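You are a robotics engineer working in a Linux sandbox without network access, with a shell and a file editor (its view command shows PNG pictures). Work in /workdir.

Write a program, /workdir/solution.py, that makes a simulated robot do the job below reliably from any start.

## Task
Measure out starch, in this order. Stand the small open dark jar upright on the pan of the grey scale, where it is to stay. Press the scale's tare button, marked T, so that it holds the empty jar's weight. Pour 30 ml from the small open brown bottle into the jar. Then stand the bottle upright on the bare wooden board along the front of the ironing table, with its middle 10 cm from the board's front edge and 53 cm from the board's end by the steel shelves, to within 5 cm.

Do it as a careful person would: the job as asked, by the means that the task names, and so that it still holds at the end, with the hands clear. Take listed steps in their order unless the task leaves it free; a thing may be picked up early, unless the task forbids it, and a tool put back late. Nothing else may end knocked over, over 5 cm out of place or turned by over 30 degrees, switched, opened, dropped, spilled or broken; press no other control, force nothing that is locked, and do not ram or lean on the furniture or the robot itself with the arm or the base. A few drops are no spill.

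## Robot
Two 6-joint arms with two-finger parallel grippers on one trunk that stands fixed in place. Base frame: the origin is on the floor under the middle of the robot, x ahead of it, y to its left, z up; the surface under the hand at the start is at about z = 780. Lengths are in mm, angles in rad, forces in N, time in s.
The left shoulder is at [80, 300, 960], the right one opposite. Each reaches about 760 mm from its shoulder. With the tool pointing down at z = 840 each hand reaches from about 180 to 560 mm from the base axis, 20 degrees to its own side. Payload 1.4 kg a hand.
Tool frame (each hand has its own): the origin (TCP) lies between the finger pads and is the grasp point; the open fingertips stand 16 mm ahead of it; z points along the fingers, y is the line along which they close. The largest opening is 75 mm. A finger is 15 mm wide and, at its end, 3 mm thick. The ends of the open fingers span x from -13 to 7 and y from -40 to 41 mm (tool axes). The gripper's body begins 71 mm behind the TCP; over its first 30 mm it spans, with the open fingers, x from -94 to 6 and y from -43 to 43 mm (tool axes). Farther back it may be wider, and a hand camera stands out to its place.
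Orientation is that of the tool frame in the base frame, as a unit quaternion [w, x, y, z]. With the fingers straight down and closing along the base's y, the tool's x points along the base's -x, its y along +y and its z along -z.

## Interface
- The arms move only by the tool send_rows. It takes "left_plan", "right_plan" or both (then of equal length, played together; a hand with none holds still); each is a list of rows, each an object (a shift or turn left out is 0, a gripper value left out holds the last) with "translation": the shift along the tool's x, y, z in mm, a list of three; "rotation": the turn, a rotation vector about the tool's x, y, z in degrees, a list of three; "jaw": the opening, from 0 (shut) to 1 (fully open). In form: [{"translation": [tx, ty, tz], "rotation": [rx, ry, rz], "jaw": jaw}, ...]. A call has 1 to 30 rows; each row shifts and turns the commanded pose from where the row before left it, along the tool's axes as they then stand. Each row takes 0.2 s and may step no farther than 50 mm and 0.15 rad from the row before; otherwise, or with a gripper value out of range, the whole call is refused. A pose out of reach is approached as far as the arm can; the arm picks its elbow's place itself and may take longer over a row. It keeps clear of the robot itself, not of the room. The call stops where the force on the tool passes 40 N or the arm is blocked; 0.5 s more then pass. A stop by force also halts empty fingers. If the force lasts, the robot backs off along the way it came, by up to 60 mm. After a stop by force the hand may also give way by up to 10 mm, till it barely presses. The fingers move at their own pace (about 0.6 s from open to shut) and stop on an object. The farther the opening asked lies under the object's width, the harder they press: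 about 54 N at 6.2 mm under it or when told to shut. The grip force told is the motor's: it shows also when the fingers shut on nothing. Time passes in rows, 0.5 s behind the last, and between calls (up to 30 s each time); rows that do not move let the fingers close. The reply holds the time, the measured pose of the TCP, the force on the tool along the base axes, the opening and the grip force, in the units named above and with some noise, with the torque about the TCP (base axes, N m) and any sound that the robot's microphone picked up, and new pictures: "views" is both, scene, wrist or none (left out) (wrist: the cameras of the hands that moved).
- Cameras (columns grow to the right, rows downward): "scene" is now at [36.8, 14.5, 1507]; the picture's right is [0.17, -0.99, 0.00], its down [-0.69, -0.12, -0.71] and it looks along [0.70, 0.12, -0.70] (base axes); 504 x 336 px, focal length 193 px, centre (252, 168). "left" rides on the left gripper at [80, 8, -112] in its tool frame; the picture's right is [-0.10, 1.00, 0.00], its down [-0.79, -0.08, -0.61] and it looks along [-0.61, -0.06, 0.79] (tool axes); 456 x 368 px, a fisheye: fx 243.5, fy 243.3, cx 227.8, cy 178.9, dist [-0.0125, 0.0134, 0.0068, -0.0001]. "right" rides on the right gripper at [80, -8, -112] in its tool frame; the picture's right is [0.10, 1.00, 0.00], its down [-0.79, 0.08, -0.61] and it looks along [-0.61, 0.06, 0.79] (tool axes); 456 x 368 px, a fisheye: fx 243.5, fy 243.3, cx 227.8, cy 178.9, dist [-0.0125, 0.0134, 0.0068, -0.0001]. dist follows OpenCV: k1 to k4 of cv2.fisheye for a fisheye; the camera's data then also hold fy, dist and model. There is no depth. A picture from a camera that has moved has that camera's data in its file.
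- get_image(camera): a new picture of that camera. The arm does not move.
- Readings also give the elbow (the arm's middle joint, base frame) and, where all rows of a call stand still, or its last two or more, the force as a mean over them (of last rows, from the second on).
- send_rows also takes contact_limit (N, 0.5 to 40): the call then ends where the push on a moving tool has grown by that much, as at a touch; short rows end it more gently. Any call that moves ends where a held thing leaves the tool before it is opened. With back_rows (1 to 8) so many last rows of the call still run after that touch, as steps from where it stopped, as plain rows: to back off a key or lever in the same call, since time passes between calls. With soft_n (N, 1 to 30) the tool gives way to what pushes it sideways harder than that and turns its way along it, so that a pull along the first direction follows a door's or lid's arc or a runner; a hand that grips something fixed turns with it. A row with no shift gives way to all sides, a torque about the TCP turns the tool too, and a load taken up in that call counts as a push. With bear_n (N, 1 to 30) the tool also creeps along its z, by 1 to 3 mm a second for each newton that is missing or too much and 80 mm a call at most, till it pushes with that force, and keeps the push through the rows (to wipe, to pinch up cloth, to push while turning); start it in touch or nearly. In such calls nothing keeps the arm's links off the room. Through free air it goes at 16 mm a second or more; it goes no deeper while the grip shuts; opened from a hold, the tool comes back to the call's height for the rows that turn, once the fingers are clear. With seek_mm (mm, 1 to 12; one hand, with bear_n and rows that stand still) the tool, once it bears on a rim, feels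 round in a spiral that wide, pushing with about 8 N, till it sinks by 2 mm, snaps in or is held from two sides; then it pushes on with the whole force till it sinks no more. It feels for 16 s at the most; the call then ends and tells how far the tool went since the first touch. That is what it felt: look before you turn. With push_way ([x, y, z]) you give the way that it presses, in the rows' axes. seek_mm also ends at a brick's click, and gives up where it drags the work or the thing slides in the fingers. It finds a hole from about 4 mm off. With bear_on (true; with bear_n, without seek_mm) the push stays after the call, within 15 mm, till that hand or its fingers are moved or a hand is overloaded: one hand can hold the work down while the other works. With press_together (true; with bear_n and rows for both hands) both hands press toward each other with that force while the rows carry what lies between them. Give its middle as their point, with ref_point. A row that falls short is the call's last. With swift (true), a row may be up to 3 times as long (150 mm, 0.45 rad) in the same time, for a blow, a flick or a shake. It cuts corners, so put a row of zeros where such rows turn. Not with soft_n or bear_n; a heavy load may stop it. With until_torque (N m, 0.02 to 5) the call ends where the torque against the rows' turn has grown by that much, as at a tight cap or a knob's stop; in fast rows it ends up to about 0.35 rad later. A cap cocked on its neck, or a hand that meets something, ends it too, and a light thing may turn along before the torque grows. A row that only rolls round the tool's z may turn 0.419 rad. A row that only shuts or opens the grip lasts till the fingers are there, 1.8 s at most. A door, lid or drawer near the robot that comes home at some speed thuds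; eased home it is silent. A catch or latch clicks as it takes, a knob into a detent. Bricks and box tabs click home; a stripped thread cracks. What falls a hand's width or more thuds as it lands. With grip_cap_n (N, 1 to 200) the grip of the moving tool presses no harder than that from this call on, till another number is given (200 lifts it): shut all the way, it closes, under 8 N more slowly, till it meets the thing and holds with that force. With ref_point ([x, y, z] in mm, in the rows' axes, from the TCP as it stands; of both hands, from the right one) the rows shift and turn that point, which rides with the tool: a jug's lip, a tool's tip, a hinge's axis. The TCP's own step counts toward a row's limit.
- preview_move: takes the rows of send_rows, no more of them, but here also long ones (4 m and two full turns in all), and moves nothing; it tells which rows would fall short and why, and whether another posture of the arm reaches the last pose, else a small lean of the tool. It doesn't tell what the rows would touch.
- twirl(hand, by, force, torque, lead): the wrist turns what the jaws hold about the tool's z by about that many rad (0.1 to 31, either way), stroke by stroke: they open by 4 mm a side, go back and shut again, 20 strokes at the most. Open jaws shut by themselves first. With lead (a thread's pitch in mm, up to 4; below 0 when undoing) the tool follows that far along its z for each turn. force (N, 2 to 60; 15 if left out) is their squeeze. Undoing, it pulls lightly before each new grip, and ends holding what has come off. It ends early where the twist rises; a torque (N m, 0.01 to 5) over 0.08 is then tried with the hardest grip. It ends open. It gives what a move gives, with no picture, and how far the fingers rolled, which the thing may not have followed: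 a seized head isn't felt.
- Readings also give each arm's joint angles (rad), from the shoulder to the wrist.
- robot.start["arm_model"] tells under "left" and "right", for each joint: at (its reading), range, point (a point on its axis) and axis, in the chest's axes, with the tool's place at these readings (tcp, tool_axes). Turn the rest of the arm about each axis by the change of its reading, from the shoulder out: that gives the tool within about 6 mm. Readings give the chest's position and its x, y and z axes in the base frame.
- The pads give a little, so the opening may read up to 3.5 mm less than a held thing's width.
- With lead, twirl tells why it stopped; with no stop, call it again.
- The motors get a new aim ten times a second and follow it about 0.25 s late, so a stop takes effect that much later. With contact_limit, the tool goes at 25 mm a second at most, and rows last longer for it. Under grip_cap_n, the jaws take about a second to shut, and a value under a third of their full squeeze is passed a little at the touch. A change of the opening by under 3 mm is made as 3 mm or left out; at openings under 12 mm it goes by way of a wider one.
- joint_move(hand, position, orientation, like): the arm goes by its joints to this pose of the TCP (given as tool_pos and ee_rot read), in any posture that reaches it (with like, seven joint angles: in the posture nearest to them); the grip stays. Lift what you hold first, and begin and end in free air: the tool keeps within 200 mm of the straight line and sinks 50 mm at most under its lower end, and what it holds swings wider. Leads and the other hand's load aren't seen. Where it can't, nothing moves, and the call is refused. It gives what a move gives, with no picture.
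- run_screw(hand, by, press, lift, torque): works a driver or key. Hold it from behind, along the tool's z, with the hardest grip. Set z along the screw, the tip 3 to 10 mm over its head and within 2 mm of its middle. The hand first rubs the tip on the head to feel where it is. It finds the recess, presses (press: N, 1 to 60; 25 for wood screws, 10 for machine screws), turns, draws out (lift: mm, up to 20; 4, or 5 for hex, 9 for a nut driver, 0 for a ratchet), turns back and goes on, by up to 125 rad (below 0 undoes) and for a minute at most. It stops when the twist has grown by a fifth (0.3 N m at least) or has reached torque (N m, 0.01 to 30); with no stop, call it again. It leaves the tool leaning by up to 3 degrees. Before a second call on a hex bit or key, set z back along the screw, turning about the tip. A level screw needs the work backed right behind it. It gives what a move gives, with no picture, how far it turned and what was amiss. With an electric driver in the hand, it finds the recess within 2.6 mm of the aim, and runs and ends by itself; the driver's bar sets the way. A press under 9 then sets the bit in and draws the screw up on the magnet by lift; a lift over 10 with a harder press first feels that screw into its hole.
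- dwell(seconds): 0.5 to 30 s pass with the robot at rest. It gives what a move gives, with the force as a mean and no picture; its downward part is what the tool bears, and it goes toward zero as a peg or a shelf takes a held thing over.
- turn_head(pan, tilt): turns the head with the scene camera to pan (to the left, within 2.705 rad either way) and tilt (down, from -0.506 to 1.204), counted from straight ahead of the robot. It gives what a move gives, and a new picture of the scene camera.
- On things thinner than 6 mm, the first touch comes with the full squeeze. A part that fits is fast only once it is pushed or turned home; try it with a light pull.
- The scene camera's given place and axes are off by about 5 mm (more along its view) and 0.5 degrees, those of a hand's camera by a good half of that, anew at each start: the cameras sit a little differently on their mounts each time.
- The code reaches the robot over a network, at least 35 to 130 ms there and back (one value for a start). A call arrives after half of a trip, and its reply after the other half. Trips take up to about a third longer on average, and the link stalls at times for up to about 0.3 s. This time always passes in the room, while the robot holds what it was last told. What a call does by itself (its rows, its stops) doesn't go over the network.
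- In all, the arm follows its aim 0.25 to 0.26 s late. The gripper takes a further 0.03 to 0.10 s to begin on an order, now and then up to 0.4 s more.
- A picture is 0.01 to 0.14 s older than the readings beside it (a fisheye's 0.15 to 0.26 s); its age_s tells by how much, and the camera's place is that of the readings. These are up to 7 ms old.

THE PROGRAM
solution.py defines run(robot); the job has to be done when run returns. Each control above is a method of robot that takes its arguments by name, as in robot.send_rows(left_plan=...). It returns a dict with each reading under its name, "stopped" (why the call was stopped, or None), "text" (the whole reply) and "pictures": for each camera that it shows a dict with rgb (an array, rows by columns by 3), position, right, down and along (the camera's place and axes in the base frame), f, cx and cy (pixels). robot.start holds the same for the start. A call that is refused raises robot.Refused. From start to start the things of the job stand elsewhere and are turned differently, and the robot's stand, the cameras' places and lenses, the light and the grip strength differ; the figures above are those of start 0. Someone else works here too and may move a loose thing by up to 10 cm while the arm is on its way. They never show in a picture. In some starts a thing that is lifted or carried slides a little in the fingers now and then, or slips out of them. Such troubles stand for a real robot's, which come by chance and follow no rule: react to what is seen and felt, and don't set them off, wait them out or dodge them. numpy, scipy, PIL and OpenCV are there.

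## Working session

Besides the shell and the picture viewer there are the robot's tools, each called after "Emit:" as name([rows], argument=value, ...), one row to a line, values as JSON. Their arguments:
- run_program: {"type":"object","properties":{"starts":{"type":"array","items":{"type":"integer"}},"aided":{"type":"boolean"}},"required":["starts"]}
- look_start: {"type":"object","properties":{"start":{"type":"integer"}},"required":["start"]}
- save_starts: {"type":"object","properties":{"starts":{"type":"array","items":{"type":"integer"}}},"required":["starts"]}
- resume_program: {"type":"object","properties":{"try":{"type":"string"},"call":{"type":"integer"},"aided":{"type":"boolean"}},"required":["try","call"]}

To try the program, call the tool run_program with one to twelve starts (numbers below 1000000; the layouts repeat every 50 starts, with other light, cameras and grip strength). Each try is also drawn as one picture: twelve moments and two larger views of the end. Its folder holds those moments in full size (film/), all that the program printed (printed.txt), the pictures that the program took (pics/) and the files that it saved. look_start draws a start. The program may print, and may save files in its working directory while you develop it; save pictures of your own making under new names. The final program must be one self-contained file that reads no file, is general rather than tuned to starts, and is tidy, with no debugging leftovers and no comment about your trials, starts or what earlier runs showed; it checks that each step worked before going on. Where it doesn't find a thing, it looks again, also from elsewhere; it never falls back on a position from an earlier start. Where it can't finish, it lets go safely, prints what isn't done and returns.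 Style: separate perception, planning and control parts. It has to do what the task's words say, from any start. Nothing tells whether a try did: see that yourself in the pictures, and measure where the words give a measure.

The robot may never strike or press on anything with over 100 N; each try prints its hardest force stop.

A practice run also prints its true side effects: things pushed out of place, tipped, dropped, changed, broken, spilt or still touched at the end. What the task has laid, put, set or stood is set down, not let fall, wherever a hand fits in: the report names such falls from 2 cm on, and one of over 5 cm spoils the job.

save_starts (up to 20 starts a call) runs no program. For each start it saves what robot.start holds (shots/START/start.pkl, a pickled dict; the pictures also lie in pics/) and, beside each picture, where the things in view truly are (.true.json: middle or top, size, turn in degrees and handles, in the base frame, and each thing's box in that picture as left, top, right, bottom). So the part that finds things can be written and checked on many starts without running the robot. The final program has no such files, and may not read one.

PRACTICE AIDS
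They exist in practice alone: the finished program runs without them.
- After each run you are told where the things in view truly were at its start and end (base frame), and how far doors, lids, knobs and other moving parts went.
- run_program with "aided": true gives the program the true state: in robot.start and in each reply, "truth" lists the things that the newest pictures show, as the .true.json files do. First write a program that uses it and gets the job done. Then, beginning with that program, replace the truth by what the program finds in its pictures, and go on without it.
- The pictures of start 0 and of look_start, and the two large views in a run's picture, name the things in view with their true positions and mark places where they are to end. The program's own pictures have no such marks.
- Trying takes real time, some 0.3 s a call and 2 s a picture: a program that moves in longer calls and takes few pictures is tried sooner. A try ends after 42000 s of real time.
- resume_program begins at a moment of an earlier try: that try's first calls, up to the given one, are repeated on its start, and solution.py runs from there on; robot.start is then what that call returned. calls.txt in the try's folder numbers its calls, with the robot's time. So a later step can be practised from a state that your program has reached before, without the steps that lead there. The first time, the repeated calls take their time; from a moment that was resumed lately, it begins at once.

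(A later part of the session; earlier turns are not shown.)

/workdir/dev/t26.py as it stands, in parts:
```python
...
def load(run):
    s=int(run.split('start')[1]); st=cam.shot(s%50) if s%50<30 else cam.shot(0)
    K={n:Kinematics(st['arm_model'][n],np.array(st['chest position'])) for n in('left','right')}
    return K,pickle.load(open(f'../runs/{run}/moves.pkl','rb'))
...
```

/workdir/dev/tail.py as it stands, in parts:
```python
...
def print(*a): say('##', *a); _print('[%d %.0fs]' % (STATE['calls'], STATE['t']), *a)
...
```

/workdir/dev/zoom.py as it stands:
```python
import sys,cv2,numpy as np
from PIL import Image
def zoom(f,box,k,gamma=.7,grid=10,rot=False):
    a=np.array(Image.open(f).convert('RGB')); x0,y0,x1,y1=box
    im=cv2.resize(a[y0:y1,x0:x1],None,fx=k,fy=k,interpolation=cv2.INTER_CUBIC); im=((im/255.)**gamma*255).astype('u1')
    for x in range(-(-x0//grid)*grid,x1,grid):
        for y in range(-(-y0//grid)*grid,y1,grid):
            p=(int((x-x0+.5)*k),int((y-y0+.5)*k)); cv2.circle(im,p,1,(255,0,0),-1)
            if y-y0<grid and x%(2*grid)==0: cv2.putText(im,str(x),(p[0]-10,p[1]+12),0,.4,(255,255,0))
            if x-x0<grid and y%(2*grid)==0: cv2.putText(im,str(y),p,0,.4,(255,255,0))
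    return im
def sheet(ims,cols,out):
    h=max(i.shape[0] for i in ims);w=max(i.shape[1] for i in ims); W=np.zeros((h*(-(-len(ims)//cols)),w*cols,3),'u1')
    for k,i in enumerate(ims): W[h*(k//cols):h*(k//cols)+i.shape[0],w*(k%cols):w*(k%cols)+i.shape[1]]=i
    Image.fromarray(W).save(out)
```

```bash
cd /workdir && cat dev/tail.py dev/common.py dev/t22.py dev/ov.py; ls runs
```

```text
# ---------------- development logging ----------------
import pickle, time as _time
np.set_printoptions(precision=1, suppress=True, linewidth=200)
LOG, LINES, STATE = [], [], dict(t=0.0, truth={}, calls=0, pic=None)
NAME = {'jar': 'small dark jar', 'bottle': 'brown starch bottle'}
def say(*a): LINES.append('%4d %6.1f ' % (STATE['calls'], STATE['t']) + ' '.join(('%.2f' % x if isinstance(x, (float, np.floating)) else str(x)) for x in a))
_print = print
def print(*a): say('##', *a); _print('[%d %.0fs]' % (STATE['calls'], STATE['t']), *a)
class Spy:
    def __init__(s, r): s.r = r; s.start = r.start; s.Refused = r.Refused
    def __getattr__(s, n):
        def f(**k):
            r = getattr(s.r, n)(**k); STATE['calls'] += 1; STATE['t'] = r.get('time', STATE['t'])
            if r.get('truth'): STATE['truth'] = {t['name']: t for t in r['truth']}
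            for c, p in (r.get('pictures') or {}).items(): STATE['pic'] = p
            h = 'left' if 'left_plan' in k else 'right'
            extra = [l for l in r.get('text','').split('\n') if not l.startswith(('left_', 'right_', 'time', 'chest', 'head')) and l.strip() and 'allow a turn' not in l]
            if n == 'send_rows' and (VERBOSE or 'bear_n' in k or r['stopped'] or any('sound' in l or 'short' in l for l in extra)):
                say('   ', h[0], len(k[h + '_plan']), k.get('bear_n', ''), np.array(r[h + '_tool_pos']), 'F', np.array(r[h + '_wrist_force']), 'gap', r[h + '_finger_gap'], r['stopped'] or '', ' | '.join(extra)[:260])
            if n == 'send_rows': MOVES.append((STATE['calls'], h, k, {q: r[q] for q in r if q.startswith(h)}, r['stopped']))
            if STATE.get('pour') and n == 'send_rows':
                pour, hand = STATE['pour']; w, x, y, z = r['right_ee_rot']; b = Pose(np.array(r['right_tool_pos']), Rotation.from_quat([x, y, z, w]).as_matrix()) @ pour.load.pose
                lip = b.apply(UP * BOTTLE.height) + BOTTLE.mouth * unit(b.axis * b.axis[2] - UP) - pour.mouth
                STATE['lip'] = (np.degrees(angle_between(b.axis, UP)), *(lip @ turn(UP * pour.heading))); STATE['trace'].append(STATE['lip'])
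            return r
        return f
MOVES = []
VERBOSE = False
def true_of(v):
    t = STATE['truth'].get(NAME[v.name]); return (np.array(t['centre']), t['tilt']) if t else ''
def keep(tag, **k): LOG.append(dict(tag=tag, pic=STATE['pic'], call=STATE['calls'], truth=STATE['truth'], **k)); return '#%d' % (len(LOG) - 1)
_close_look, _find_held, _find_button, _read = close_look, find_held, find_button, Display.read
def close_look(view, vessel, guess, reach, *a):
    p, s = _close_look(view, vessel, guess, reach, *a)
    say('  look', keep('look', vessel=vessel.name, pose=(p.p, p.R), guess=(guess.p, guess.R), reach=reach, score=s, clear=np.packbits(view.clear)), vessel.name, s, 'mid', p.apply(UP * vessel.height / 2), 'd', p.p - guess.p, 'lean', np.degrees(p.axis[:2]), true_of(vessel)); return p, s
def find_held(view, vessel, tool, guess):
    p, s = _find_held(view, vessel, tool, guess); w = tool @ p
    say('  held', keep('held', vessel=vessel.name, pose=(w.p, w.R), tool=(tool.p, tool.R), guess=(guess.p, guess.R), score=s), vessel.name, s, 'mid', p.apply(UP * vessel.height / 2), 'top', p.apply(UP * vessel.height), 'ang %.1f' % np.degrees(np.arctan2(p.axis[0], -p.axis[2])), 'at', w.apply(UP * vessel.height / 2), true_of(vessel)); return p, s
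def find_button(view, *a):
    p, s = _find_button(view, *a); say('  button', keep('button', pose=p and (p.p, p.R), score=s), s, p and p.p); return p, s
def read(self, picture):
    g = _read(self, picture); m = sorted(self.matches(picture).values())
    face = sample(np.asarray(picture['rgb']), self.pixels, cv2.INTER_CUBIC); LOG.append(dict(tag='display', face=face, grams=g, t=STATE['t']))
    T = STATE['truth'].get(NAME['bottle']); say('  display', g, m[-1], m[-2], T['tilt'] if T else '', np.array(STATE.get('lip', ()))); return g
Display.read = read
def _wrap(name):
    f = getattr(Job, name)
    def g(self, *a):
        if name == 'locate':
            def finder(view, _f=a[1]):
                p, s = _f(view); say('  find', a[0], s, p.p); return p, s
            return f(self, a[0], finder, *a[2:])
        say(name, *[getattr(x, 'name', None) or getattr(x, 'p', None) if not isinstance(x, Pose) else x.p for x in a if isinstance(x, (Hand, Pose))], *['m%.0f' % x.margin for x in a if hasattr(x, 'margin')]); r = f(self, *a)
        if name == 'survey': say('  truth', keep('survey'), true_of(JAR), true_of(BOTTLE), 'goal', self.goal().p)
        return r
    setattr(Job, name, g)
for _n in ('survey', 'locate', 'pick', 'put', 'tare', 'meter', 'stand_jar', 'stand_bottle', 'pour'): _wrap(_n)
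_meter = Job.run_up
def meter(self, hand, pour, display, dry):
    STATE['pour'] = (pour, hand); STATE['trace'] = []
    try: return _meter(self, hand, pour, display, dry)
    finally:
        T = np.array([t for t in STATE['trace'] if t[0] > 79]).reshape(-1, 4); STATE['pour'] = None; STATE['lip'] = ()
        if len(T): say('  lip', T.min(0), T.max(0))
Job.run_up = meter
_reach = Hand.reach
def reach(self, goal, *a, **k):
    errs = []; f = self.line
    def line(g, *b): f(g, *b); errs.append(np.round(self.pose.p - g.p).astype(int).tolist())
    self.line = line
    try: _reach(self, goal, *a, **k)
    finally: del self.line; say('    reach', self.name[0], goal.p, errs)
Hand.reach = reach
_run = run
def run(robot):
    try: _run(Spy(robot))
    finally:
        open('log.txt', 'w').write('\n'.join(LINES) + '\n'); pickle.dump(LOG, open('log.pkl', 'wb')); pickle.dump(MOVES, open('moves.pkl', 'wb'))
import sys,pickle,glob,json,time
for f in ['a_head']+sorted(g[7:-3] for g in glob.glob('../src/b*.py'))+['c_plan']: exec(open(f'../src/{f}.py').read())
from zoom import sheet
import cam
np.set_printoptions(precision=1,suppress=True,linewidth=170)
NAME={JAR:'small dark jar',BOTTLE:'brown starch bottle'}
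def scale_of(T):
    p=T['laundry scale pan']; return Pose(np.array(p['top']),turn(UP*rad(p['yaw']+90))@turn([0,-rad(T['laundry scale']['tilt']),0]))
def draw(view,items,box=None,k=3,g=.6,text=''):
    a=view.rgb.copy(); a[view.clear==0]*=[1,.75,.75]
    if box is None: box=(0,0,a.shape[1],a.shape[0])
    x0,y0,x1,y1=[int(v) for v in box]; a=np.pad(a,((300,300),(300,300),(0,0)))[y0+300:y1+300,x0+300:x1+300]
    a=((np.clip(cv2.resize(a,None,fx=k,fy=k,interpolation=cv2.INTER_CUBIC),0,255)/255.)**g*255).astype('u1')
    for px,col in items:
        for p in (px-[x0,y0]+.5)*k-.5: cv2.circle(a,(int(round(p[0]*8)),int(round(p[1]*8))),8,col,-1,cv2.LINE_AA,3)
    cv2.putText(a,text,(3,12),0,.42,(255,255,0)); return a
def around(px,h): c=(px.min(0)+px.max(0))/2; return (*(c-h),*(c+h))
def hand_view(e):
    v=View(e['pic']); tool=Pose(*e['pose'])
    for s in(-1,1): v.hide(tool.apply(finger_outline(e['gap'],s)))
    return v
def scenes(starts=range(30),surveys=True):
    for s in starts: yield s,cam.shot(s)['pictures']['scene'],cam.truth(s)
    if surveys:
        for s in(0,9,13,17): yield s,pickle.load(open(f'../runs/005_start{s}/log.pkl','rb'))[0]['pic'],cam.truth(s)
def surveys(k=0):
    for f in sorted(glob.glob('../runs/008_start*/surveys.pkl')):
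        s=int(f.split('start')[1].split('/')[0]); yield s,pickle.load(open(f,'rb'))[k],cam.truth(s%50)
    if k==0: yield from scenes([],True)
def scatter(x,y,cols,w=520,h=400,text=''):
    a=np.full((h,w,3),255,'u1'); x0,x1,y0,y1=x.min(),x.max()+1e-9,y.min(),y.max()+1e-9
    for t in np.linspace(0,1,6):
        cv2.putText(a,'%.2f'%(x0+t*(x1-x0)),(int(30+t*(w-70)),h-4),0,.4,(0,0,0)); cv2.putText(a,'%.2f'%(y0+t*(y1-y0)),(0,int(h-25-t*(h-45))),0,.4,(0,0,0))
    for p,q,c in zip(x,y,cols): cv2.circle(a,(int(45+(p-x0)/(x1-x0)*(w-70)),int(h-28-(q-y0)/(y1-y0)*(h-45))),2,c,-1)
    cv2.putText(a,text,(60,12),0,.45,(0,0,255)); return a
from common import *
st=cam.shot(0); P={n:Planner(Kinematics(st['arm_model'][n],np.array(st['chest position']))) for n in('left','right')}
PARK={n:Pose(np.array([280,s*440,1030.]),aim(s*rad(35),rad(70))) for n,s in(('left',1),('right',-1))}
def go(n,room,a,b,load=None,tilt=np.pi):
    try: return len(P[n].route(room,a,b,load))
    except Trouble: return 'NOWAY'
def carry(room,c,to,out):
    V=c.grip.load.vessel; at=c.grip.tool_pose(room.vessels[V]); r=[go(c.hand,room,PARK[c.hand],at.backed(STANDOFF))]
    out.append('%s:%s p%.0f m%.0f'%(V.name[0],c.hand[0],np.degrees(np.arcsin(-at.axis[2])),c.grip.margin))
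    if to is not None:
        g=P[c.hand].best_grip(room,to,c.grip.load); b=g.tool_pose(to); r.append(go(c.hand,room,at.shifted(UP*LIFT),b.shifted(UP*LIFT),g.load,rad(55))); room=room.with_vessel(V,to)
        r.append(go(c.hand,room,b.backed(STANDOFF),PARK[c.hand])); out.append('->(%.0f,%.0f) m%.0f'%(*to.p[:2],g.margin))
    if 'NOWAY' in r: out.append(str(r))
    return room,at
def trial(room):
    out=[]; spot,holds=plan_pan_spot(P['right'],room); out.append('pan%.0f'%room.scale.local(spot.p)[0])
    for k in range(3):
        c=plan_fetch(P,room,'right',holds)
        if c.margin<0: return out+['FAIL jar']
        room,_=carry(room,c,c.to or spot,out)
        if c.to is None: break
    for k in range(3):
        c=plan_fetch(P,room,'right',[POURING_HOLD])
        if c.margin<0: return out+['FAIL bottle']
        room,at=carry(room,c,c.to,out)
        if c.to is None: break
    pour=plan_pour(P['right'],room,POURING_HOLD); out.append('pour %.0f %.0f m%.0f %s'%(np.degrees(pour.side),np.degrees(pour.heading),pour.margin,go('right',room,at.shifted(UP*LIFT),pour.standoff,POURING_HOLD,rad(55))))
    goal=standing(*room.board.spot(100,530)); r=plan_rest(P['right'],room,POURING_HOLD,goal); d=np.linalg.norm(r.p-goal.p)
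    out.append('rest %.0f %s'%(d,go('right',room,pour.standoff,P['right'].best_grip(room,r,POURING_HOLD).tool_pose(r).shifted(UP*LIFT),POURING_HOLD,rad(55)))); room=room.with_vessel(BOTTLE,r)
    if d>20:
        c=plan_carry(P,room,plain_grips(P,room,BOTTLE),goal)
        if c.margin<0: return out+['FAIL goal']
        carry(room,c,goal,out)
    return out
def room_of(T):
    b=T['bare front board']['top']; return Room(Board(standing(b[0]-140,b[1]+630.)),scale_of(T),{V:standing(*T[NAME[V]]['centre'][:2]) for V in(JAR,BOTTLE)})
if __name__=='__main__':
  for s in range(int(sys.argv[1]),30,2):
    t=time.time(); print(s,' '.join(trial(room_of(cam.truth(s)))),'%.0fs'%(time.time()-t),flush=True)
from common import *
run=sys.argv[1]; L=pickle.load(open(f'../runs/{run}/log.pkl','rb')); ims=[]
for i in eval(sys.argv[2]):
    e=L[i]
    if 'pic' not in e: continue
    v=View(e['pic']); items=[]; box=None
    if e.get('vessel'):
        V={'jar':JAR,'bottle':BOTTLE}[e['vessel']]; p=Pose(*e['pose']); px=v.trace(p,vessel_edges(V,p.local(v.pose.p),4.))[0]; items=[(px,(0,255,0))]; box=around(px,int(sys.argv[3]) if len(sys.argv)>3 else 90)
    elif e['tag']=='button' and e['pose']: px=v.project(Pose(*e['pose']).apply(rings([(TARE_RADIUS,0)],16))); items=[(px,(0,255,0))]; box=around(px,90)
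    ims.append(draw(v,items,box,(360/(box[2]-box[0])) if box else 1,text='#%d %s %.2f'%(i,e['tag'],e.get('score',0))))
sheet(ims,min(4,len(ims)),'../v/a.png')
003_start0
004_start0
005_start0
005_start13
005_start17
005_start9
006_start0
007_start0
008_start51
008_start52
008_start53
008_start54
008_start56
008_start58
008_start60
008_start62
008_start72
008_start73
008_start75
008_start78
009_start0
010_start0
011_start1
011_start13
011_start14
011_start4
012_start1
012_start13
012_start21
012_start25
```

Emit:
run_program(starts=[21,2,3,5], aided=true)

```text
start 21: the program ran to its end; ended at 260 s after 152 calls; force stops 0; side effects: none; picture: runs/013_start21/film.png
truly, at the start (base frame, mm): small dark jar middle [417.0, -51.0, 814.0], turned 162.0 degrees; laundry scale pan top [634.0, -192.0, 892.0], turned -94.0 degrees; laundry scale tare button middle [469.0, -242.0, 845.0], slid to -0.0 (shut 0.0, open 2.0); brown starch bottle middle [316.0, 214.0, 829.0], turned 38.0 degrees; bare front board top [410.0, -30.0, 780.0], turned -90.0 degrees; iron rest middle [610.0, 356.0, 793.0], turned -90.0 degrees; laundry scale middle [610.0, -191.0, 996.0], turned -94.0 degrees; small jar's cap middle [640.0, 166.0, 787.0], turned -90.0 degrees; starch bottle's cap middle [660.0, 66.0, 787.0], turned -90.0 degrees
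truly, at the end (base frame, mm): small dark jar middle [600.0, -194.0, 925.0], turned 156.0 degrees; laundry scale pan top [634.0, -193.0, 892.0], turned -94.0 degrees; laundry scale tare button middle [468.0, -243.0, 845.0], slid to -0.0 (shut 0.0, open 2.0); brown starch bottle middle [362.0, 67.0, 829.0], turned 21.0 degrees; bare front board top [410.0, -30.0, 780.0], turned -90.0 degrees; iron rest middle [610.0, 356.0, 793.0], turned -90.0 degrees
truly, parts that move: laundry scale tare button slides from 0 (shut) to 2 (open) mm: -0 at the start, -0 to 2 on the way, -0 at the end
[138 223s] The scale shows 30 g of starch.

start 2: the program ran to its end; ended at 240 s after 136 calls; force stops 0; side effects: none; picture: runs/013_start2/film.png
truly, at the start (base frame, mm): small dark jar middle [409.0, -5.0, 814.0], turned 73.0 degrees; laundry scale pan top [641.0, -156.0, 893.0], turned -95.0 degrees; laundry scale tare button middle [475.0, -202.0, 845.0], slid to -0.0 (shut 0.0, open 2.0); brown starch bottle middle [465.0, 348.0, 829.0], turned -100.0 degrees; bare front board top [410.0, 20.0, 780.0], turned -90.0 degrees; iron rest middle [610.0, 419.0, 793.0], turned -90.0 degrees; small jar's cap middle [640.0, 229.0, 787.0], turned -90.0 degrees; laundry scale middle [617.0, -153.0, 997.0], turned -95.0 degrees; starch bottle's cap middle [660.0, 129.0, 787.0], turned -90.0 degrees
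truly, at the end (base frame, mm): small dark jar middle [609.0, -166.0, 925.0], turned 96.0 degrees; laundry scale pan top [641.0, -155.0, 893.0], turned -95.0 degrees; laundry scale tare button middle [475.0, -202.0, 845.0], slid to -0.0 (shut 0.0, open 2.0); brown starch bottle middle [391.0, 110.0, 829.0], turned -130.0 degrees; bare front board top [410.0, 20.0, 780.0], turned -90.0 degrees; iron rest middle [610.0, 419.0, 793.0], turned -90.0 degrees
truly, parts that move: laundry scale tare button slides from 0 (shut) to 2 (open) mm: -0 at the start, -0 to 2 on the way, -0 at the end
[122 203s] The scale shows 30 g of starch.

start 3: the program ran to its end; ended at 305 s after 186 calls; force stops 0; side effects: none; picture: runs/013_start3/film.png
truly, at the start (base frame, mm): small dark jar middle [402.0, 119.0, 814.0], turned -92.0 degrees; laundry scale pan top [641.0, -206.0, 893.0], turned -95.0 degrees; laundry scale tare button middle [475.0, -252.0, 845.0], slid to -0.0 (shut 0.0, open 2.0); brown starch bottle middle [485.0, 160.0, 829.0], turned -100.0 degrees; bare front board top [410.0, -30.0, 780.0], turned -90.0 degrees; iron rest middle [610.0, 301.0, 793.0], turned -90.0 degrees; laundry scale middle [617.0, -203.0, 997.0], turned -95.0 degrees; small jar's cap middle [640.0, 111.0, 787.0], turned -90.0 degrees; starch bottle's cap middle [660.0, 11.0, 787.0], turned -90.0 degrees
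truly, at the end (base frame, mm): small dark jar middle [610.0, -219.0, 925.0], turned -159.0 degrees; laundry scale pan top [641.0, -205.0, 893.0], turned -95.0 degrees; laundry scale tare button middle [475.0, -252.0, 845.0], slid to -0.0 (shut 0.0, open 2.0); brown starch bottle middle [377.0, 69.0, 829.0], turned -122.0 degrees; bare front board top [410.0, -30.0, 780.0], turned -90.0 degrees; iron rest middle [610.0, 301.0, 793.0], turned -90.0 degrees
truly, parts that move: laundry scale tare button slides from 0 (shut) to 2 (open) mm: -0 at the start, -0 to 2 on the way, -0 at the end
[65 115s] Trouble: the right arm did not get where it was sent.
[171 268s] The scale shows 30 g of starch.

start 5: the program ran to its end; ended at 295 s after 180 calls; force stops 0; side effects: none; picture: runs/013_start5/film.png
truly, at the start (base frame, mm): small dark jar middle [413.0, 22.0, 814.0], turned 120.0 degrees; laundry scale pan top [673.0, -150.0, 897.0], turned -91.0 degrees; laundry scale tare button middle [511.0, -207.0, 845.0], slid to -0.0 (shut 0.0, open 2.0); brown starch bottle middle [478.0, 334.0, 829.0], turned -125.0 degrees; bare front board top [410.0, 20.0, 780.0], turned -90.0 degrees; small jar's cap middle [640.0, 250.0, 787.0], turned -90.0 degrees; iron rest middle [610.0, 440.0, 793.0], turned -90.0 degrees; laundry scale middle [646.0, -150.0, 1000.0], turned -91.0 degrees
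truly, at the end (base frame, mm): small dark jar middle [611.0, -182.0, 926.0], turned 59.0 degrees; laundry scale pan top [673.0, -150.0, 897.0], turned -91.0 degrees; laundry scale tare button middle [511.0, -207.0, 845.0], slid to -0.0 (shut 0.0, open 2.0); brown starch bottle middle [379.0, 132.0, 829.0], turned -154.0 degrees; bare front board top [410.0, 20.0, 780.0], turned -90.0 degrees; iron rest middle [610.0, 440.0, 793.0], turned -90.0 degrees
truly, parts that move: laundry scale tare button slides from 0 (shut) to 2 (open) mm: -0 at the start, -0 to 2 on the way, -0 at the end
[57 99s] Trouble: the scale did not take the tare.
[166 258s] The scale shows 30 g of starch.
```

```bash
cd /workdir && awk '$1>=40 && $1<=80' runs/013_start3/log.txt | cut -c1-230; echo; awk '$1>=36 && $1<=90' runs/013_start5/log.txt | cut -c1-260
```

```text
  40   84.5     reach r [ 430.1 -252.2  924.6] [[-1, -1, 0]]
  42   86.3   button #7 0.81 [ 476.  -250.   834.9]
  46   91.1     reach r [ 443.4 -247.8  880.4] [[-2, 2, -1], [-2, 0, -3], [3, 1, 2], [-1, 0, -3]]
  47   91.1   button #8 0.65 [ 482.6 -251.7  830.2]
  51   95.7     reach r [ 463.8 -250.4  855. ] [[-2, -1, 2], [3, 0, 3], [-1, -1, -2], [-1, 0, -2]]
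  52   97.5     r 6 8.00 [ 465.6 -251.4  847.8] F [-10.2  -0.8   7.8] gap 0.00  heard: click
  53   99.3     r 6 8.00 [ 465.8 -251.5  847.8] F [-11.4  -0.2   9. ] gap 0.00  
  56  101.6     reach r [ 463.8 -250.4  855. ] [[2, -1, -7], [1, 0, -6], [2, 1, 0]]
  57  101.6   display 20 0.93 0.89 0 []
  58  103.5     r 6 16.00 [ 475.6 -250.2  853.3] F [-13.8   0.1  11.6] gap 0.00  heard: click
  59  105.2     r 6 16.00 [ 475.8 -250.2  853.2] F [-15.5   0.   15. ] gap 0.00  
  63  110.8     reach r [ 463.8 -250.4  855. ] [[11, 0, -2], [11, 1, -1], [8, 1, -2], [-11, -2, -11]]
  65  114.6 ## Trouble: the right arm did not get where it was sent.
  66  118.2     reach r [ 280. -440. 1030.] []
  66  118.2 survey
  67  119.4   find scale 0.74 [ 647.3 -205.6  897.1]
  67  119.4   find jar 0.93 [ 618.4 -219.9  895.8]
  67  119.4   find bottle 0.62 [484.2 153.6 780. ]
  67  119.4   truth #10 (array([ 610., -217.,  925.]), 3) (array([485., 160., 829.]), 0) goal [372.1  59.7 780. ]
  67  119.4 tare
  69  126.2     reach r [ 430.2 -252.   925. ] []
  71  128.0   button #11 0.80 [ 475.  -249.9  835.9]
  73  131.3     reach r [ 442.4 -247.7  881.4] [[1, 1, 2], [-1, 0, -1]]
  74  131.3   button #12 0.69 [ 481.5 -249.8  831.6]
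  76  134.5     reach r [ 462.8 -248.5  856.4] [[-2, 0, -1], [1, 0, 1]]
  77  136.2     r 6 8.00 [ 469.  -249.4  849.9] F [-9.6 -0.7  5.6] gap 0.00  heard: click
  78  138.0     r 6 8.00 [ 469.2 -249.4  849.9] F [-10.5  -0.5   9.2] gap 0.00  

  36   76.9     reach r [ 459.9 -202.3  921.4] [[-1, 1, -2]]
  38   78.8   button #7 0.73 [ 508.2 -208.9  839.3]
  40   81.9     reach r [ 474.7 -208.   884.3] [[0, 2, 1], [-1, 0, 0]]
  41   81.9   button #8 0.69 [ 526.5 -209.7  828.4]
  45   86.6     reach r [ 507.2 -209.1  852.7] [[-3, 0, 0], [-2, 0, 0], [-2, -1, 0], [-2, -1, 0]]
  46   88.3     r 6 8.00 [ 505.7 -209.8  852. ] F [-7.6 -0.6  8.3] gap 0.00  
  48   89.9     reach r [ 507.2 -209.1  852.7] [[-1, -1, -1], [-1, -1, -1]]
  49   89.9   display 20 0.93 0.91 0 []
  50   91.8     r 6 16.00 [ 506.4 -210.   851.3] F [-17.   -2.4  12.5] gap 0.00  
  50   91.8     reach r [ 507.2 -209.1  852.7] []
  51   91.8   display 20 0.93 0.91 0 []
  52   93.7     r 6 26.00 [ 507.2 -209.7  851.2] F [-22.8  -2.2  19.7] gap 0.00  
  54   95.2     reach r [ 507.2 -209.1  852.7] [[0, 0, -2], [0, 0, -2]]
  55   95.2   display 20 0.94 0.91 0 []
  57   99.4 ## Trouble: the scale did not take the tare.
  59  104.5     reach r [ 280. -440. 1030.] [[1, -2, -2]]
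  59  104.5 survey
  60  105.8   find scale 0.71 [ 675.5 -148.2  898.6]
  60  105.8   find jar 0.90 [ 614.9 -178.6  894.6]
  60  105.8   find bottle 0.49 [486.3 331.7 780. ]
  61  108.5   find bottle 0.60 [482.3 335.7 780. ]
  61  108.5   truth #12 (array([ 611., -182.,  926.]), 4) (array([478., 334., 829.]), 0) goal [370.6 124.7 780. ]
  61  108.5 tare
  63  114.0     reach r [ 459.8 -202.5  922.5] []
  65  116.0   button #13 0.74 [ 509.9 -208.9  838.4]
  67  119.2     reach r [ 476.5 -208.   883.4] [[0, 1, 3], [0, 1, -1]]
  68  119.2   button #14 0.65 [ 514.5 -209.7  835.9]
  70  122.0     reach r [ 495.3 -209.1  860.3] [[-2, -1, -2], [1, 0, 0]]
  71  123.8     r 6 8.00 [ 501.8 -209.3  849.3] F [-8.4 -1.2  5.4] gap 0.00  heard: click
  72  125.5     r 6 8.00 [ 502.1 -209.3  849.3] F [-11.3  -0.8   8.8] gap 0.00  
  75  129.4     reach r [ 495.3 -209.1  860.3] [[5, 1, -10], [4, -1, -2], [-1, 0, 1]]
  76  129.4   display 0 0.94 0.90 0 []
  79  137.4     reach r [ 280. -440. 1030.] []
  79  137.4 survey
  80  138.7   find scale 0.70 [ 675.1 -147.8  898.1]
  80  138.7   find jar 0.90 [ 618.4 -182.4  894.4]
  80  138.7   find bottle 0.48 [486.3 335.7 780. ]
  81  141.9   find bottle 0.54 [482.3 335.7 780. ]
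  81  141.9   truth #16 (array([ 611., -182.,  926.]), 4) (array([478., 334., 829.]), 0) goal [370.6 124.7 780. ]
  81  141.9 pour
  81  141.9 pick left m17
  82  146.8     reach l [448.7 369.3 910.3] []
  83  146.8   look #17 bottle 0.71 mid [477.8 325.9 818.2] d [ -8.8  -7.3 -10.7] lean [ 5.  -2.9] (array([478., 334., 829.]), 0)
  84  148.9     reach l [451.5 355.2 903.6] [[-1, -1, -2]]
  88  153.3     reach l [465.3 339.8 858. ] [[1, 1, 2], [-1, -1, -2], [-1, 0, -2], [0, -1, 0]]
  89  153.3   look #18 bottle 0.67 mid [477.3 331.8 824.3] d [1.  5.4 6. ] lean [ 3.4 -2.2] (array([478., 334., 829.]), 0)
```

```bash
cd /workdir && awk '$1>=78 && $1<=86' runs/013_start3/log.txt | cut -c1-230; grep -h -E "button|gap 0.00" runs/01[0-3]_*/log.txt | cut -c1-140; cd dev; python3 ov.py 013_start5 "[7,8,13,14]" && cp ../v/a.png ../v/b.png && python3 ov.py 013_start3 "[7,8,11,12]" && python3 -c "
import cv2,numpy as np
cv2.imwrite('../v/a.png',np.vstack([cv2.imread('../v/b.png'),cv2.imread('../v/a.png')]))"
```

```text
  78  138.0     r 6 8.00 [ 469.2 -249.4  849.9] F [-10.5  -0.5   9.2] gap 0.00  
  82  141.1     reach r [ 462.8 -248.5  856.4] [[6, 0, -6], [2, 0, -3], [1, 0, 2], [-2, 0, -1]]
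  83  141.1   display 0 0.93 0.87 0 []
  86  148.6     reach r [ 280. -440. 1030.] []
  86  148.6 survey
  47   84.5     r 4  [ 431.9 -251.4  921.3] F [-2.2 -0.8 -1.3] gap 0.00  right joints allow a turn about the tool's z of: [1.92, -2.269]
  48   84.5   button #7 0.77 [ 470.3 -255.5  844.8]
  49   87.0     r 7  [ 441.9 -251.4  896.8] F [2.1 1.4 2.3] gap 0.00  right joints allow a turn about the tool's z of: [1.92, -2.269]
  50   87.8     r 1  [ 437.9 -253.8  890.5] F [-0.5  0.8  0.8] gap 0.00  right joints allow a turn about the tool's z of: [1.92, -2.269]
  51   87.8   button #8 0.68 [ 470.6 -256.5  844.1]
  52   90.0     r 6  [ 446.6 -256.5  864.4] F [-1.9 -0.2  0.7] gap 0.00  right joints allow a turn about the tool's z of: [1.92, -2.269]
  53   90.8     r 1  [ 450.4 -256.1  867.5] F [-7.4 -0.6  0.1] gap 0.00  right joints allow a turn about the tool's z of: [1.92, -2.269]
  54   91.6     r 1  [ 453.4 -255.   869.7] F [-6.4 -1.8  0. ] gap 0.00  right joints allow a turn about the tool's z of: [1.92, -2.269]
  55   92.4     r 1  [ 453.9 -254.6  870.1] F [-1.6 -0.2  0.5] gap 0.00  right joints allow a turn about the tool's z of: [1.92, -2.269]
  56   94.2     r 6 8.00 [ 461.4 -254.9  852.4] F [-4.6  0.7  1.4] gap 0.00  right joints allow a turn about the tool's z of: [1.92, -2.269]
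  57   96.0     r 6 8.00 [ 463.4 -255.   850.3] F [-9.5 -0.4  8.5] gap 0.00  right joints allow a turn about the tool's z of: [1.92, -2.269]
  58   97.8     r 6 8.00 [ 463.5 -255.1  850.1] F [-10.5   0.3   9.8] gap 0.00  right joints allow a turn about the tool's z of: [1.92, -2.2
  59   99.6     r 6  [ 460.4 -254.6  853.1] F [ 4.4  0.8 -0.1] gap 0.00  right joints allow a turn about the tool's z of: [1.92, -2.269]
  60  101.2     r 5  [ 455.  -254.8  871.8] F [ 2.6  0.1 -0.6] gap 0.00  right joints allow a turn about the tool's z of: [1.92, -2.269]
  61  102.0     r 1  [ 450.6 -255.6  870. ] F [ 0.9  0.2 -0.2] gap 0.00  right joints allow a turn about the tool's z of: [1.92, -2.269]
  63  104.1     r 7  [ 417.4 -253.   917.1] F [ 1.5  0.2 -1.6] gap 0.00  right joints allow a turn about the tool's z of: [1.92, -2.269]
  45   85.7   button #7 0.76 [ 469.3 -201.6  842. ]
  50   90.3   button #8 0.65 [ 473.  -203.9  840.2]
  55   96.4     r 6 8.00 [ 460.7 -203.4  849.6] F [-5.7 -0.7  3.4] gap 0.00  heard: click
  56   98.2     r 6 8.00 [ 461.2 -203.3  849.3] F [-10.   -2.2   8.8] gap 0.00  
  47   91.3   button #7 0.77 [ 520.4 -198.6  853.9]
  52   96.1   button #8 0.66 [ 528.  -198.2  847.9]
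  55  101.4     r 6 8.00 [ 516.1 -197.9  858.3] F [-6.8 -1.4  2.6] gap 0.00  heard: click
  56  103.2     r 6 8.00 [ 516.7 -198.   857.5] F [-11.   -1.1   7.5] gap 0.00  
  40   79.2   button #7 0.77 [ 400.7 -193.3  849. ]
  45   84.1   button #8 0.64 [ 402.1 -194.1  847.4]
  50   90.6     r 6 8.00 [ 389.5 -194.1  856.1] F [-4.1 -0.2  3.4] gap 0.00  heard: click
  51   92.4     r 6 8.00 [ 390.5 -194.2  855. ] F [-9.  -1.   8.7] gap 0.00  
  45   80.9   button #7 0.67 [ 550.6 -252.1  840. ]
  48   84.3   button #8 0.65 [ 557.9 -254.9  837.2]
  50   88.3     r 6 8.00 [ 549.  -254.7  847.5] F [-7.8  0.   1.4] gap 0.00  
  51   90.1     r 6 8.00 [ 550.2 -254.8  846.3] F [-11.    0.1   6.4] gap 0.00  heard: click
  52   91.8     r 6 8.00 [ 550.4 -254.7  846.3] F [-12.3  -0.1   7.9] gap 0.00  
  42   84.9   button #7 0.75 [ 469.5 -201.7  842.6]
  44   87.2   button #8 0.67 [ 470.4 -204.8  841.7]
  47   91.9     r 6 8.00 [ 461.3 -204.9  851.5] F [-4.4 -0.6  2. ] gap 0.00  heard: click
  48   93.6     r 6 8.00 [ 462.3 -204.6  850.3] F [-9.  -1.1  8.3] gap 0.00  
  49   95.4     r 6 8.00 [ 462.5 -204.7  850.2] F [-10.3  -0.1   8.9] gap 0.00  
  42   89.7   button #7 0.77 [ 520.3 -198.   853.9]
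  46   93.6   button #8 0.71 [ 519.7 -197.9  853.7]
  49   98.5     r 6 8.00 [ 511.1 -198.2  861.5] F [-4.5  0.   0.1] gap 0.00  
  50  100.5     r 6 8.00 [ 514.5 -198.4  856.2] F [-9.7 -0.4  5.8] gap 0.00  heard: click
  51  102.3     r 6 8.00 [ 514.9 -198.6  855.9] F [-11.2  -0.4   8. ] gap 0.00  
  64  128.8   button #13 0.68 [ 441.2 -192.9  850.3]
  67  132.0   button #14 0.67 [ 427.2 -196.2  857.9]
  69  135.9     r 6 8.00 [ 415.4 -196.3  866.9] F [-5.7 -1.   2.4] gap 0.00  heard: click
  70  137.7     r 6 8.00 [ 415.7 -196.5  866.1] F [-9.6 -1.2  7.4] gap 0.00  
  35   74.0   button #7 0.71 [ 470.6 -205.2  846.7]
  38   77.0   button #8 0.72 [ 473.2 -206.   845. ]
  40   80.9     r 6 8.00 [ 464.  -206.2  854.8] F [-3.9 -0.1  1.3] gap 0.00  heard: click
  41   82.6     r 6 8.00 [ 464.6 -206.2  853.9] F [-10.5  -1.2   8.4] gap 0.00  
  46   89.1   button #7 0.77 [ 466.2 -248.6  838. ]
  51   94.1   button #8 0.66 [ 475.  -246.7  832.4]
  53   98.2     r 6 8.00 [ 460.5 -245.7  850.2] F [-9.5 -1.2  7.1] gap 0.00  heard: click
  54  100.0     r 6 8.00 [ 460.8 -245.8  850.2] F [-9.4 -0.7 10. ] gap 0.00  
  42   86.3   button #7 0.81 [ 476.  -250.   834.9]
  47   91.1   button #8 0.65 [ 482.6 -251.7  830.2]
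  52   97.5     r 6 8.00 [ 465.6 -251.4  847.8] F [-10.2  -0.8   7.8] gap 0.00  heard: click
  53   99.3     r 6 8.00 [ 465.8 -251.5  847.8] F [-11.4  -0.2   9. ] gap 0.00  
  58  103.5     r 6 16.00 [ 475.6 -250.2  853.3] F [-13.8   0.1  11.6] gap 0.00  heard: click
  59  105.2     r 6 16.00 [ 475.8 -250.2  853.2] F [-15.5   0.   15. ] gap 0.00  
  71  128.0   button #11 0.80 [ 475.  -249.9  835.9]
  74  131.3   button #12 0.69 [ 481.5 -249.8  831.6]
  77  136.2     r 6 8.00 [ 469.  -249.4  849.9] F [-9.6 -0.7  5.6] gap 0.00  heard: click
  78  138.0     r 6 8.00 [ 469.2 -249.4  849.9] F [-10.5  -0.5   9.2] gap 0.00  
  38   78.8   button #7 0.73 [ 508.2 -208.9  839.3]
  41   81.9   button #8 0.69 [ 526.5 -209.7  828.4]
  46   88.3     r 6 8.00 [ 505.7 -209.8  852. ] F [-7.6 -0.6  8.3] gap 0.00  
  50   91.8     r 6 16.00 [ 506.4 -210.   851.3] F [-17.   -2.4  12.5] gap 0.00  
  52   93.7     r 6 26.00 [ 507.2 -209.7  851.2] F [-22.8  -2.2  19.7] gap 0.00  
  65  116.0   button #13 0.74 [ 509.9 -208.9  838.4]
  68  119.2   button #14 0.65 [ 514.5 -209.7  835.9]
  71  123.8     r 6 8.00 [ 501.8 -209.3  849.3] F [-8.4 -1.2  5.4] gap 0.00  heard: click
  72  125.5     r 6 8.00 [ 502.1 -209.3  849.3] F [-11.3  -0.8   8.8] gap 0.00  
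```

View /workdir/v/a.png

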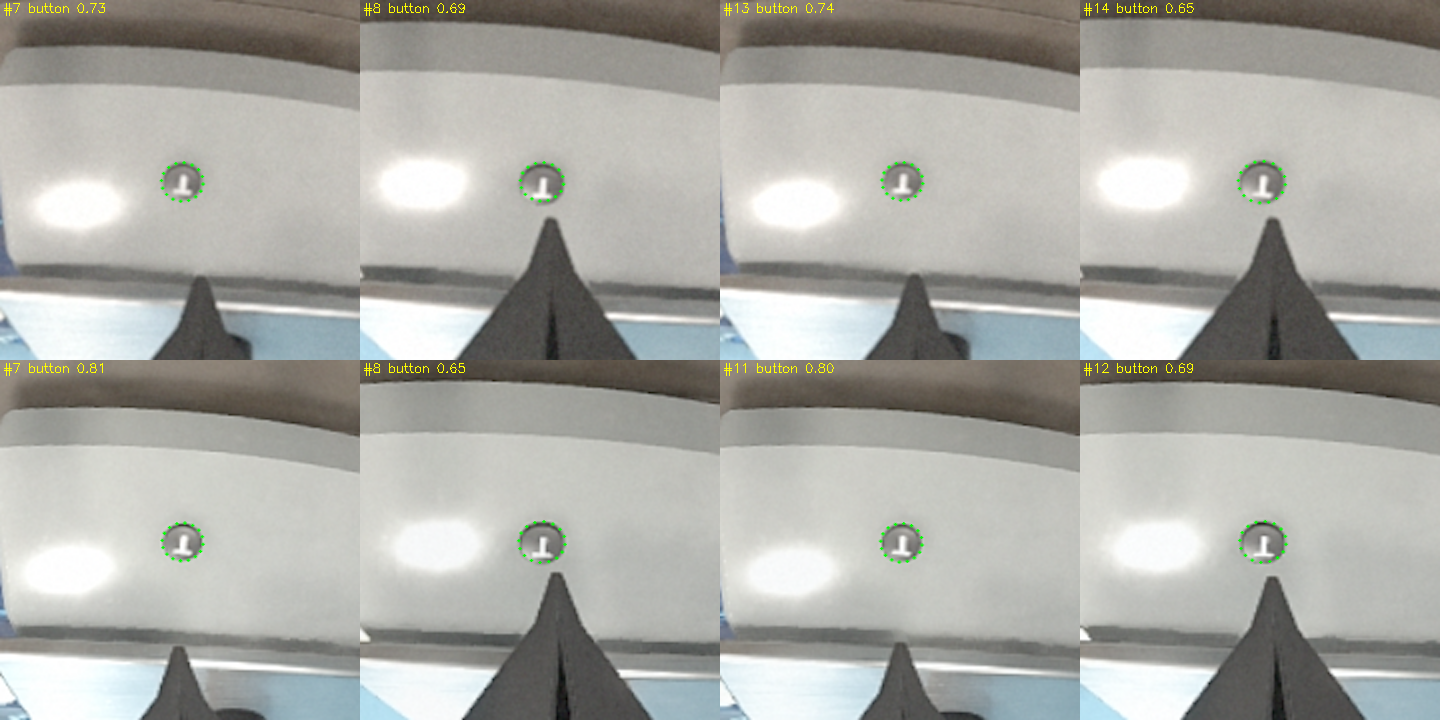

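```bash
cd /workdir && python3 -c "
import pickle
L=pickle.load(open('runs/013_start2/log.pkl','rb'))
S=[e for e in L if e['tag']=='survey']
for e in (S[0],S[-1]):
    for k,t in e['truth'].items():
        if 'jar' in k or 'bottle' in k or 'scale' in k: print(k,t)
    print()
"; ls runs/013_start2; grep -h -E "display|lip" runs/013_start2/log.txt | cut -c1-120
```

```text
small dark jar {'name': 'small dark jar', 'centre': [409.0, -5.0, 814.0], 'size': [50.0, 50.0, 68.0], 'yaw': 73.0, 'tilt': 0, 'foot_top_z': [780.0, 848.0]}
laundry scale pan {'name': 'laundry scale pan', 'top': [641.0, -156.0, 893.0], 'size': [296.0, 220.0], 'yaw': -95.0}
laundry scale tare button {'name': 'laundry scale tare button', 'centre': [475.0, -202.0, 845.0], 'handles': [[474.0, -202.0, 846.0]], 'moves': 'slides', 'axis': [0.55, -0.05, -0.83], 'now': -0.0, 'shut_open': [0.0, 2.0]}
brown starch bottle {'name': 'brown starch bottle', 'centre': [465.0, 348.0, 829.0], 'size': [48.0, 48.0, 98.0], 'yaw': -100.0, 'tilt': 0, 'foot_top_z': [780.0, 878.0]}

small dark jar {'name': 'small dark jar', 'centre': [609.0, -166.0, 925.0], 'size': [50.0, 50.0, 68.0], 'yaw': 96.0, 'tilt': 3, 'foot_top_z': [890.0, 960.0]}
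laundry scale pan {'name': 'laundry scale pan', 'top': [641.0, -155.0, 893.0], 'size': [296.0, 220.0], 'yaw': -95.0}
laundry scale tare button {'name': 'laundry scale tare button', 'centre': [475.0, -202.0, 845.0], 'handles': [[474.0, -202.0, 846.0]], 'moves': 'slides', 'axis': [0.55, -0.05, -0.83], 'now': -0.0, 'shut_open': [0.0, 2.0]}
brown starch bottle {'name': 'brown starch bottle', 'centre': [391.0, 110.0, 829.0], 'size': [48.0, 48.0, 98.0], 'yaw': -130.0, 'tilt': 0, 'foot_top_z': [780.0, 878.0]}

calls.txt
film
film.png
log.pkl
log.txt
moves.pkl
pics
printed.txt
solution.py
  44   85.7   display 0 0.96 0.90 0 []
 103  186.3   display 0 0.95 0.89 72 []
 104  187.1   display 0 0.95 0.89 74 [ 73.9 -11.5   0.7  19.5]
 105  187.9   display 0 0.95 0.89 76 [76.  -5.7  0.6 17.4]
 106  188.7   display 0 0.95 0.89 78 [77.8 -8.3  0.2 16.5]
 107  189.4   display 0 0.95 0.89 80 [80.  -8.1 -0.4 13. ]
 108  190.2   display 0 0.95 0.89 82 [82.2 -8.5 -0.1 13.1]
 109  191.0   display 0 0.95 0.89 84 [84.3 -7.6 -0.  13.2]
 110  191.8   display 0 0.95 0.89 86 [85.5 -8.  -0.4 13. ]
 111  192.6   display 0 0.95 0.89 88 [88.1 -8.6  0.8 12.7]
 112  193.4   display 10 0.93 0.90 90 [90.1 -8.2 -0.  12.2]
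 113  194.1   display 15 0.92 0.89 90 [90.3 -8.1 -0.3 12. ]
 114  194.9   display 15 0.92 0.89 91 [91.3 -8.5  0.9 12.5]
 115  195.7   display 20 0.94 0.90 92 [91.5 -7.6 -0.5 12.5]
 116  196.4   display 20 0.94 0.90 92 [92.1 -8.2 -0.9 11.2]
 117  197.2   display 25 0.94 0.90 93 [92.5 -7.7  0.5 13.2]
 118  198.1   display 25 0.94 0.90 93 [93.2 -7.9  0.8 12.7]
 119  198.9   display 30 0.95 0.90 94 [93.4 -8.4  0.3 12.5]
 120  200.5   lip [80.  -8.6 -0.9 11.2] [93.4 -7.6  0.9 13.2]
 122  203.0   display 30 0.95 0.90 73 []
```

View /workdir/runs/013_start2/film.png

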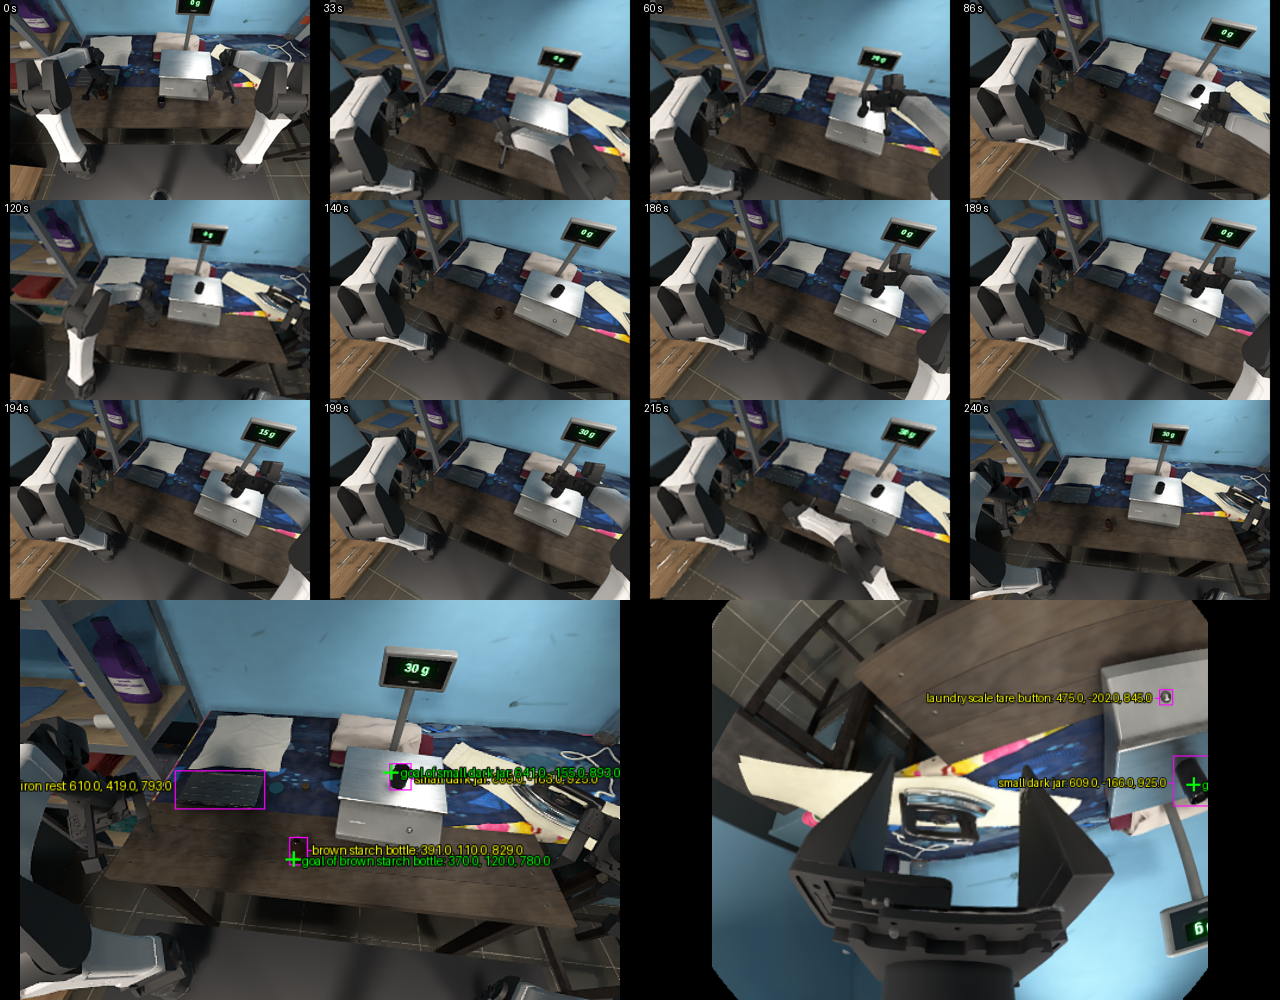

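```bash
cd /workdir && tail -22 runs/013_start2/calls.txt | cut -c1-100; tail -22 runs/013_start2/log.txt | cut -c1-200; ls runs/013_start2/pics | tail -20; cat dev/mk2.sh; cat dev/x3.py | head -40
```

```text
115 195.7 s send_rows
116 196.4 s send_rows
117 197.2 s send_rows
118 198.1 s send_rows
119 198.9 s send_rows
120 200.5 s send_rows
121 203.0 s dwell
122 203.0 s get_image
123 207.0 s send_rows
124 212.8 s send_rows
125 214.8 s send_rows
126 214.8 s get_image
127 216.9 s send_rows
128 218.7 s send_rows
129 220.4 s send_rows
130 222.2 s send_rows
131 224.6 s send_rows
132 227.4 s send_rows
133 229.0 s send_rows
134 233.7 s send_rows
135 238.5 s send_rows
136 239.8 s turn_head
 114  194.9   display 15 0.92 0.89 91 [91.3 -8.5  0.9 12.5]
 115  195.7   display 20 0.94 0.90 92 [91.5 -7.6 -0.5 12.5]
 116  196.4   display 20 0.94 0.90 92 [92.1 -8.2 -0.9 11.2]
 117  197.2   display 25 0.94 0.90 93 [92.5 -7.7  0.5 13.2]
 118  198.1   display 25 0.94 0.90 93 [93.2 -7.9  0.8 12.7]
 119  198.9   display 30 0.95 0.90 94 [93.4 -8.4  0.3 12.5]
 120  200.5   lip [80.  -8.6 -0.9 11.2] [93.4 -7.6  0.9 13.2]
 122  203.0   display 30 0.95 0.90 73 []
 122  203.0 ## The scale shows 30 g of starch.
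 123  207.0 put right [390. 110. 780.]
 125  214.8     reach r [391.1 109.9 862.3] []
 126  214.8   held #47 bottle 0.67 mid [-0.8  0.  -1.2] top [ 29.6  -0.5 -39.8] ang 38.2 at [389.7 108.8 862.9] (array([389., 104., 861.]), 0)
 127  216.9     reach r [391.3 109.7 850.7] [[-1, 1, -1]]
 128  218.7     r 6 2.00 [391.5 111.9 834.4] F [-1.5 -0.2  0.5] gap 45.10  
 129  220.4     r 6 2.00 [392.2 112.9 830.7] F [-0.5 -1.8  3.7] gap 45.10  
 130  222.2     r 6 2.00 [393.9 113.2 830.8] F [-2.2 -1.5  4.4] gap 45.10  
 135  238.5     reach r [ 280. -440. 1030.] []
 135  238.5 survey
 136  239.8   find scale 0.73 [ 629.  -157.1  890.5]
 136  239.8   find jar 0.92 [ 599.9 -170.9  889.2]
 136  239.8   find bottle 0.61 [380.1 106.5 780. ]
 136  239.8   truth #48 (array([ 609., -166.,  925.]), 3) (array([391., 110., 829.]), 0) goal [358.5 118.8 780. ]
136_scene.json
136_scene.png
137_scene.json
137_scene.png
138_scene.json
138_scene.png
139_scene.json
139_scene.png
140_scene.json
140_scene.png
141_scene.json
141_scene.png
142_scene.json
142_scene.png
145_scene.json
145_scene.png
150_right.json
150_right.png
161_scene.json
161_scene.png
cd /workdir; (cat src/a_head.py src/c_plan.py src/d_ctrl.py dev/model0.py dev/x2.py; echo "$1") > solution.py

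import pickle
def run(robot):
    L,R=Hand(robot,'left'),Hand(robot,'right'); LOG=[]
    park={L:Pose(np.array([280,440,1030.]),aim(rad(35),rad(70))),R:Pose(np.array([280,-440,1030.]),aim(rad(-35),rad(70)))}
    for h in (L,R):
        h.line(h.pose.shifted(UP*80)); h._play(h.plan.sweep(h.pose,park[h],40),160)
    for pan,tilt in ((0.1,0.9),(0.55,0.75),(-0.45,0.6)):
        LOG.append(robot.turn_head(pan=pan,tilt=tilt)['pictures']['scene'])
    pickle.dump(LOG,open('surveys.pkl','wb'))
```

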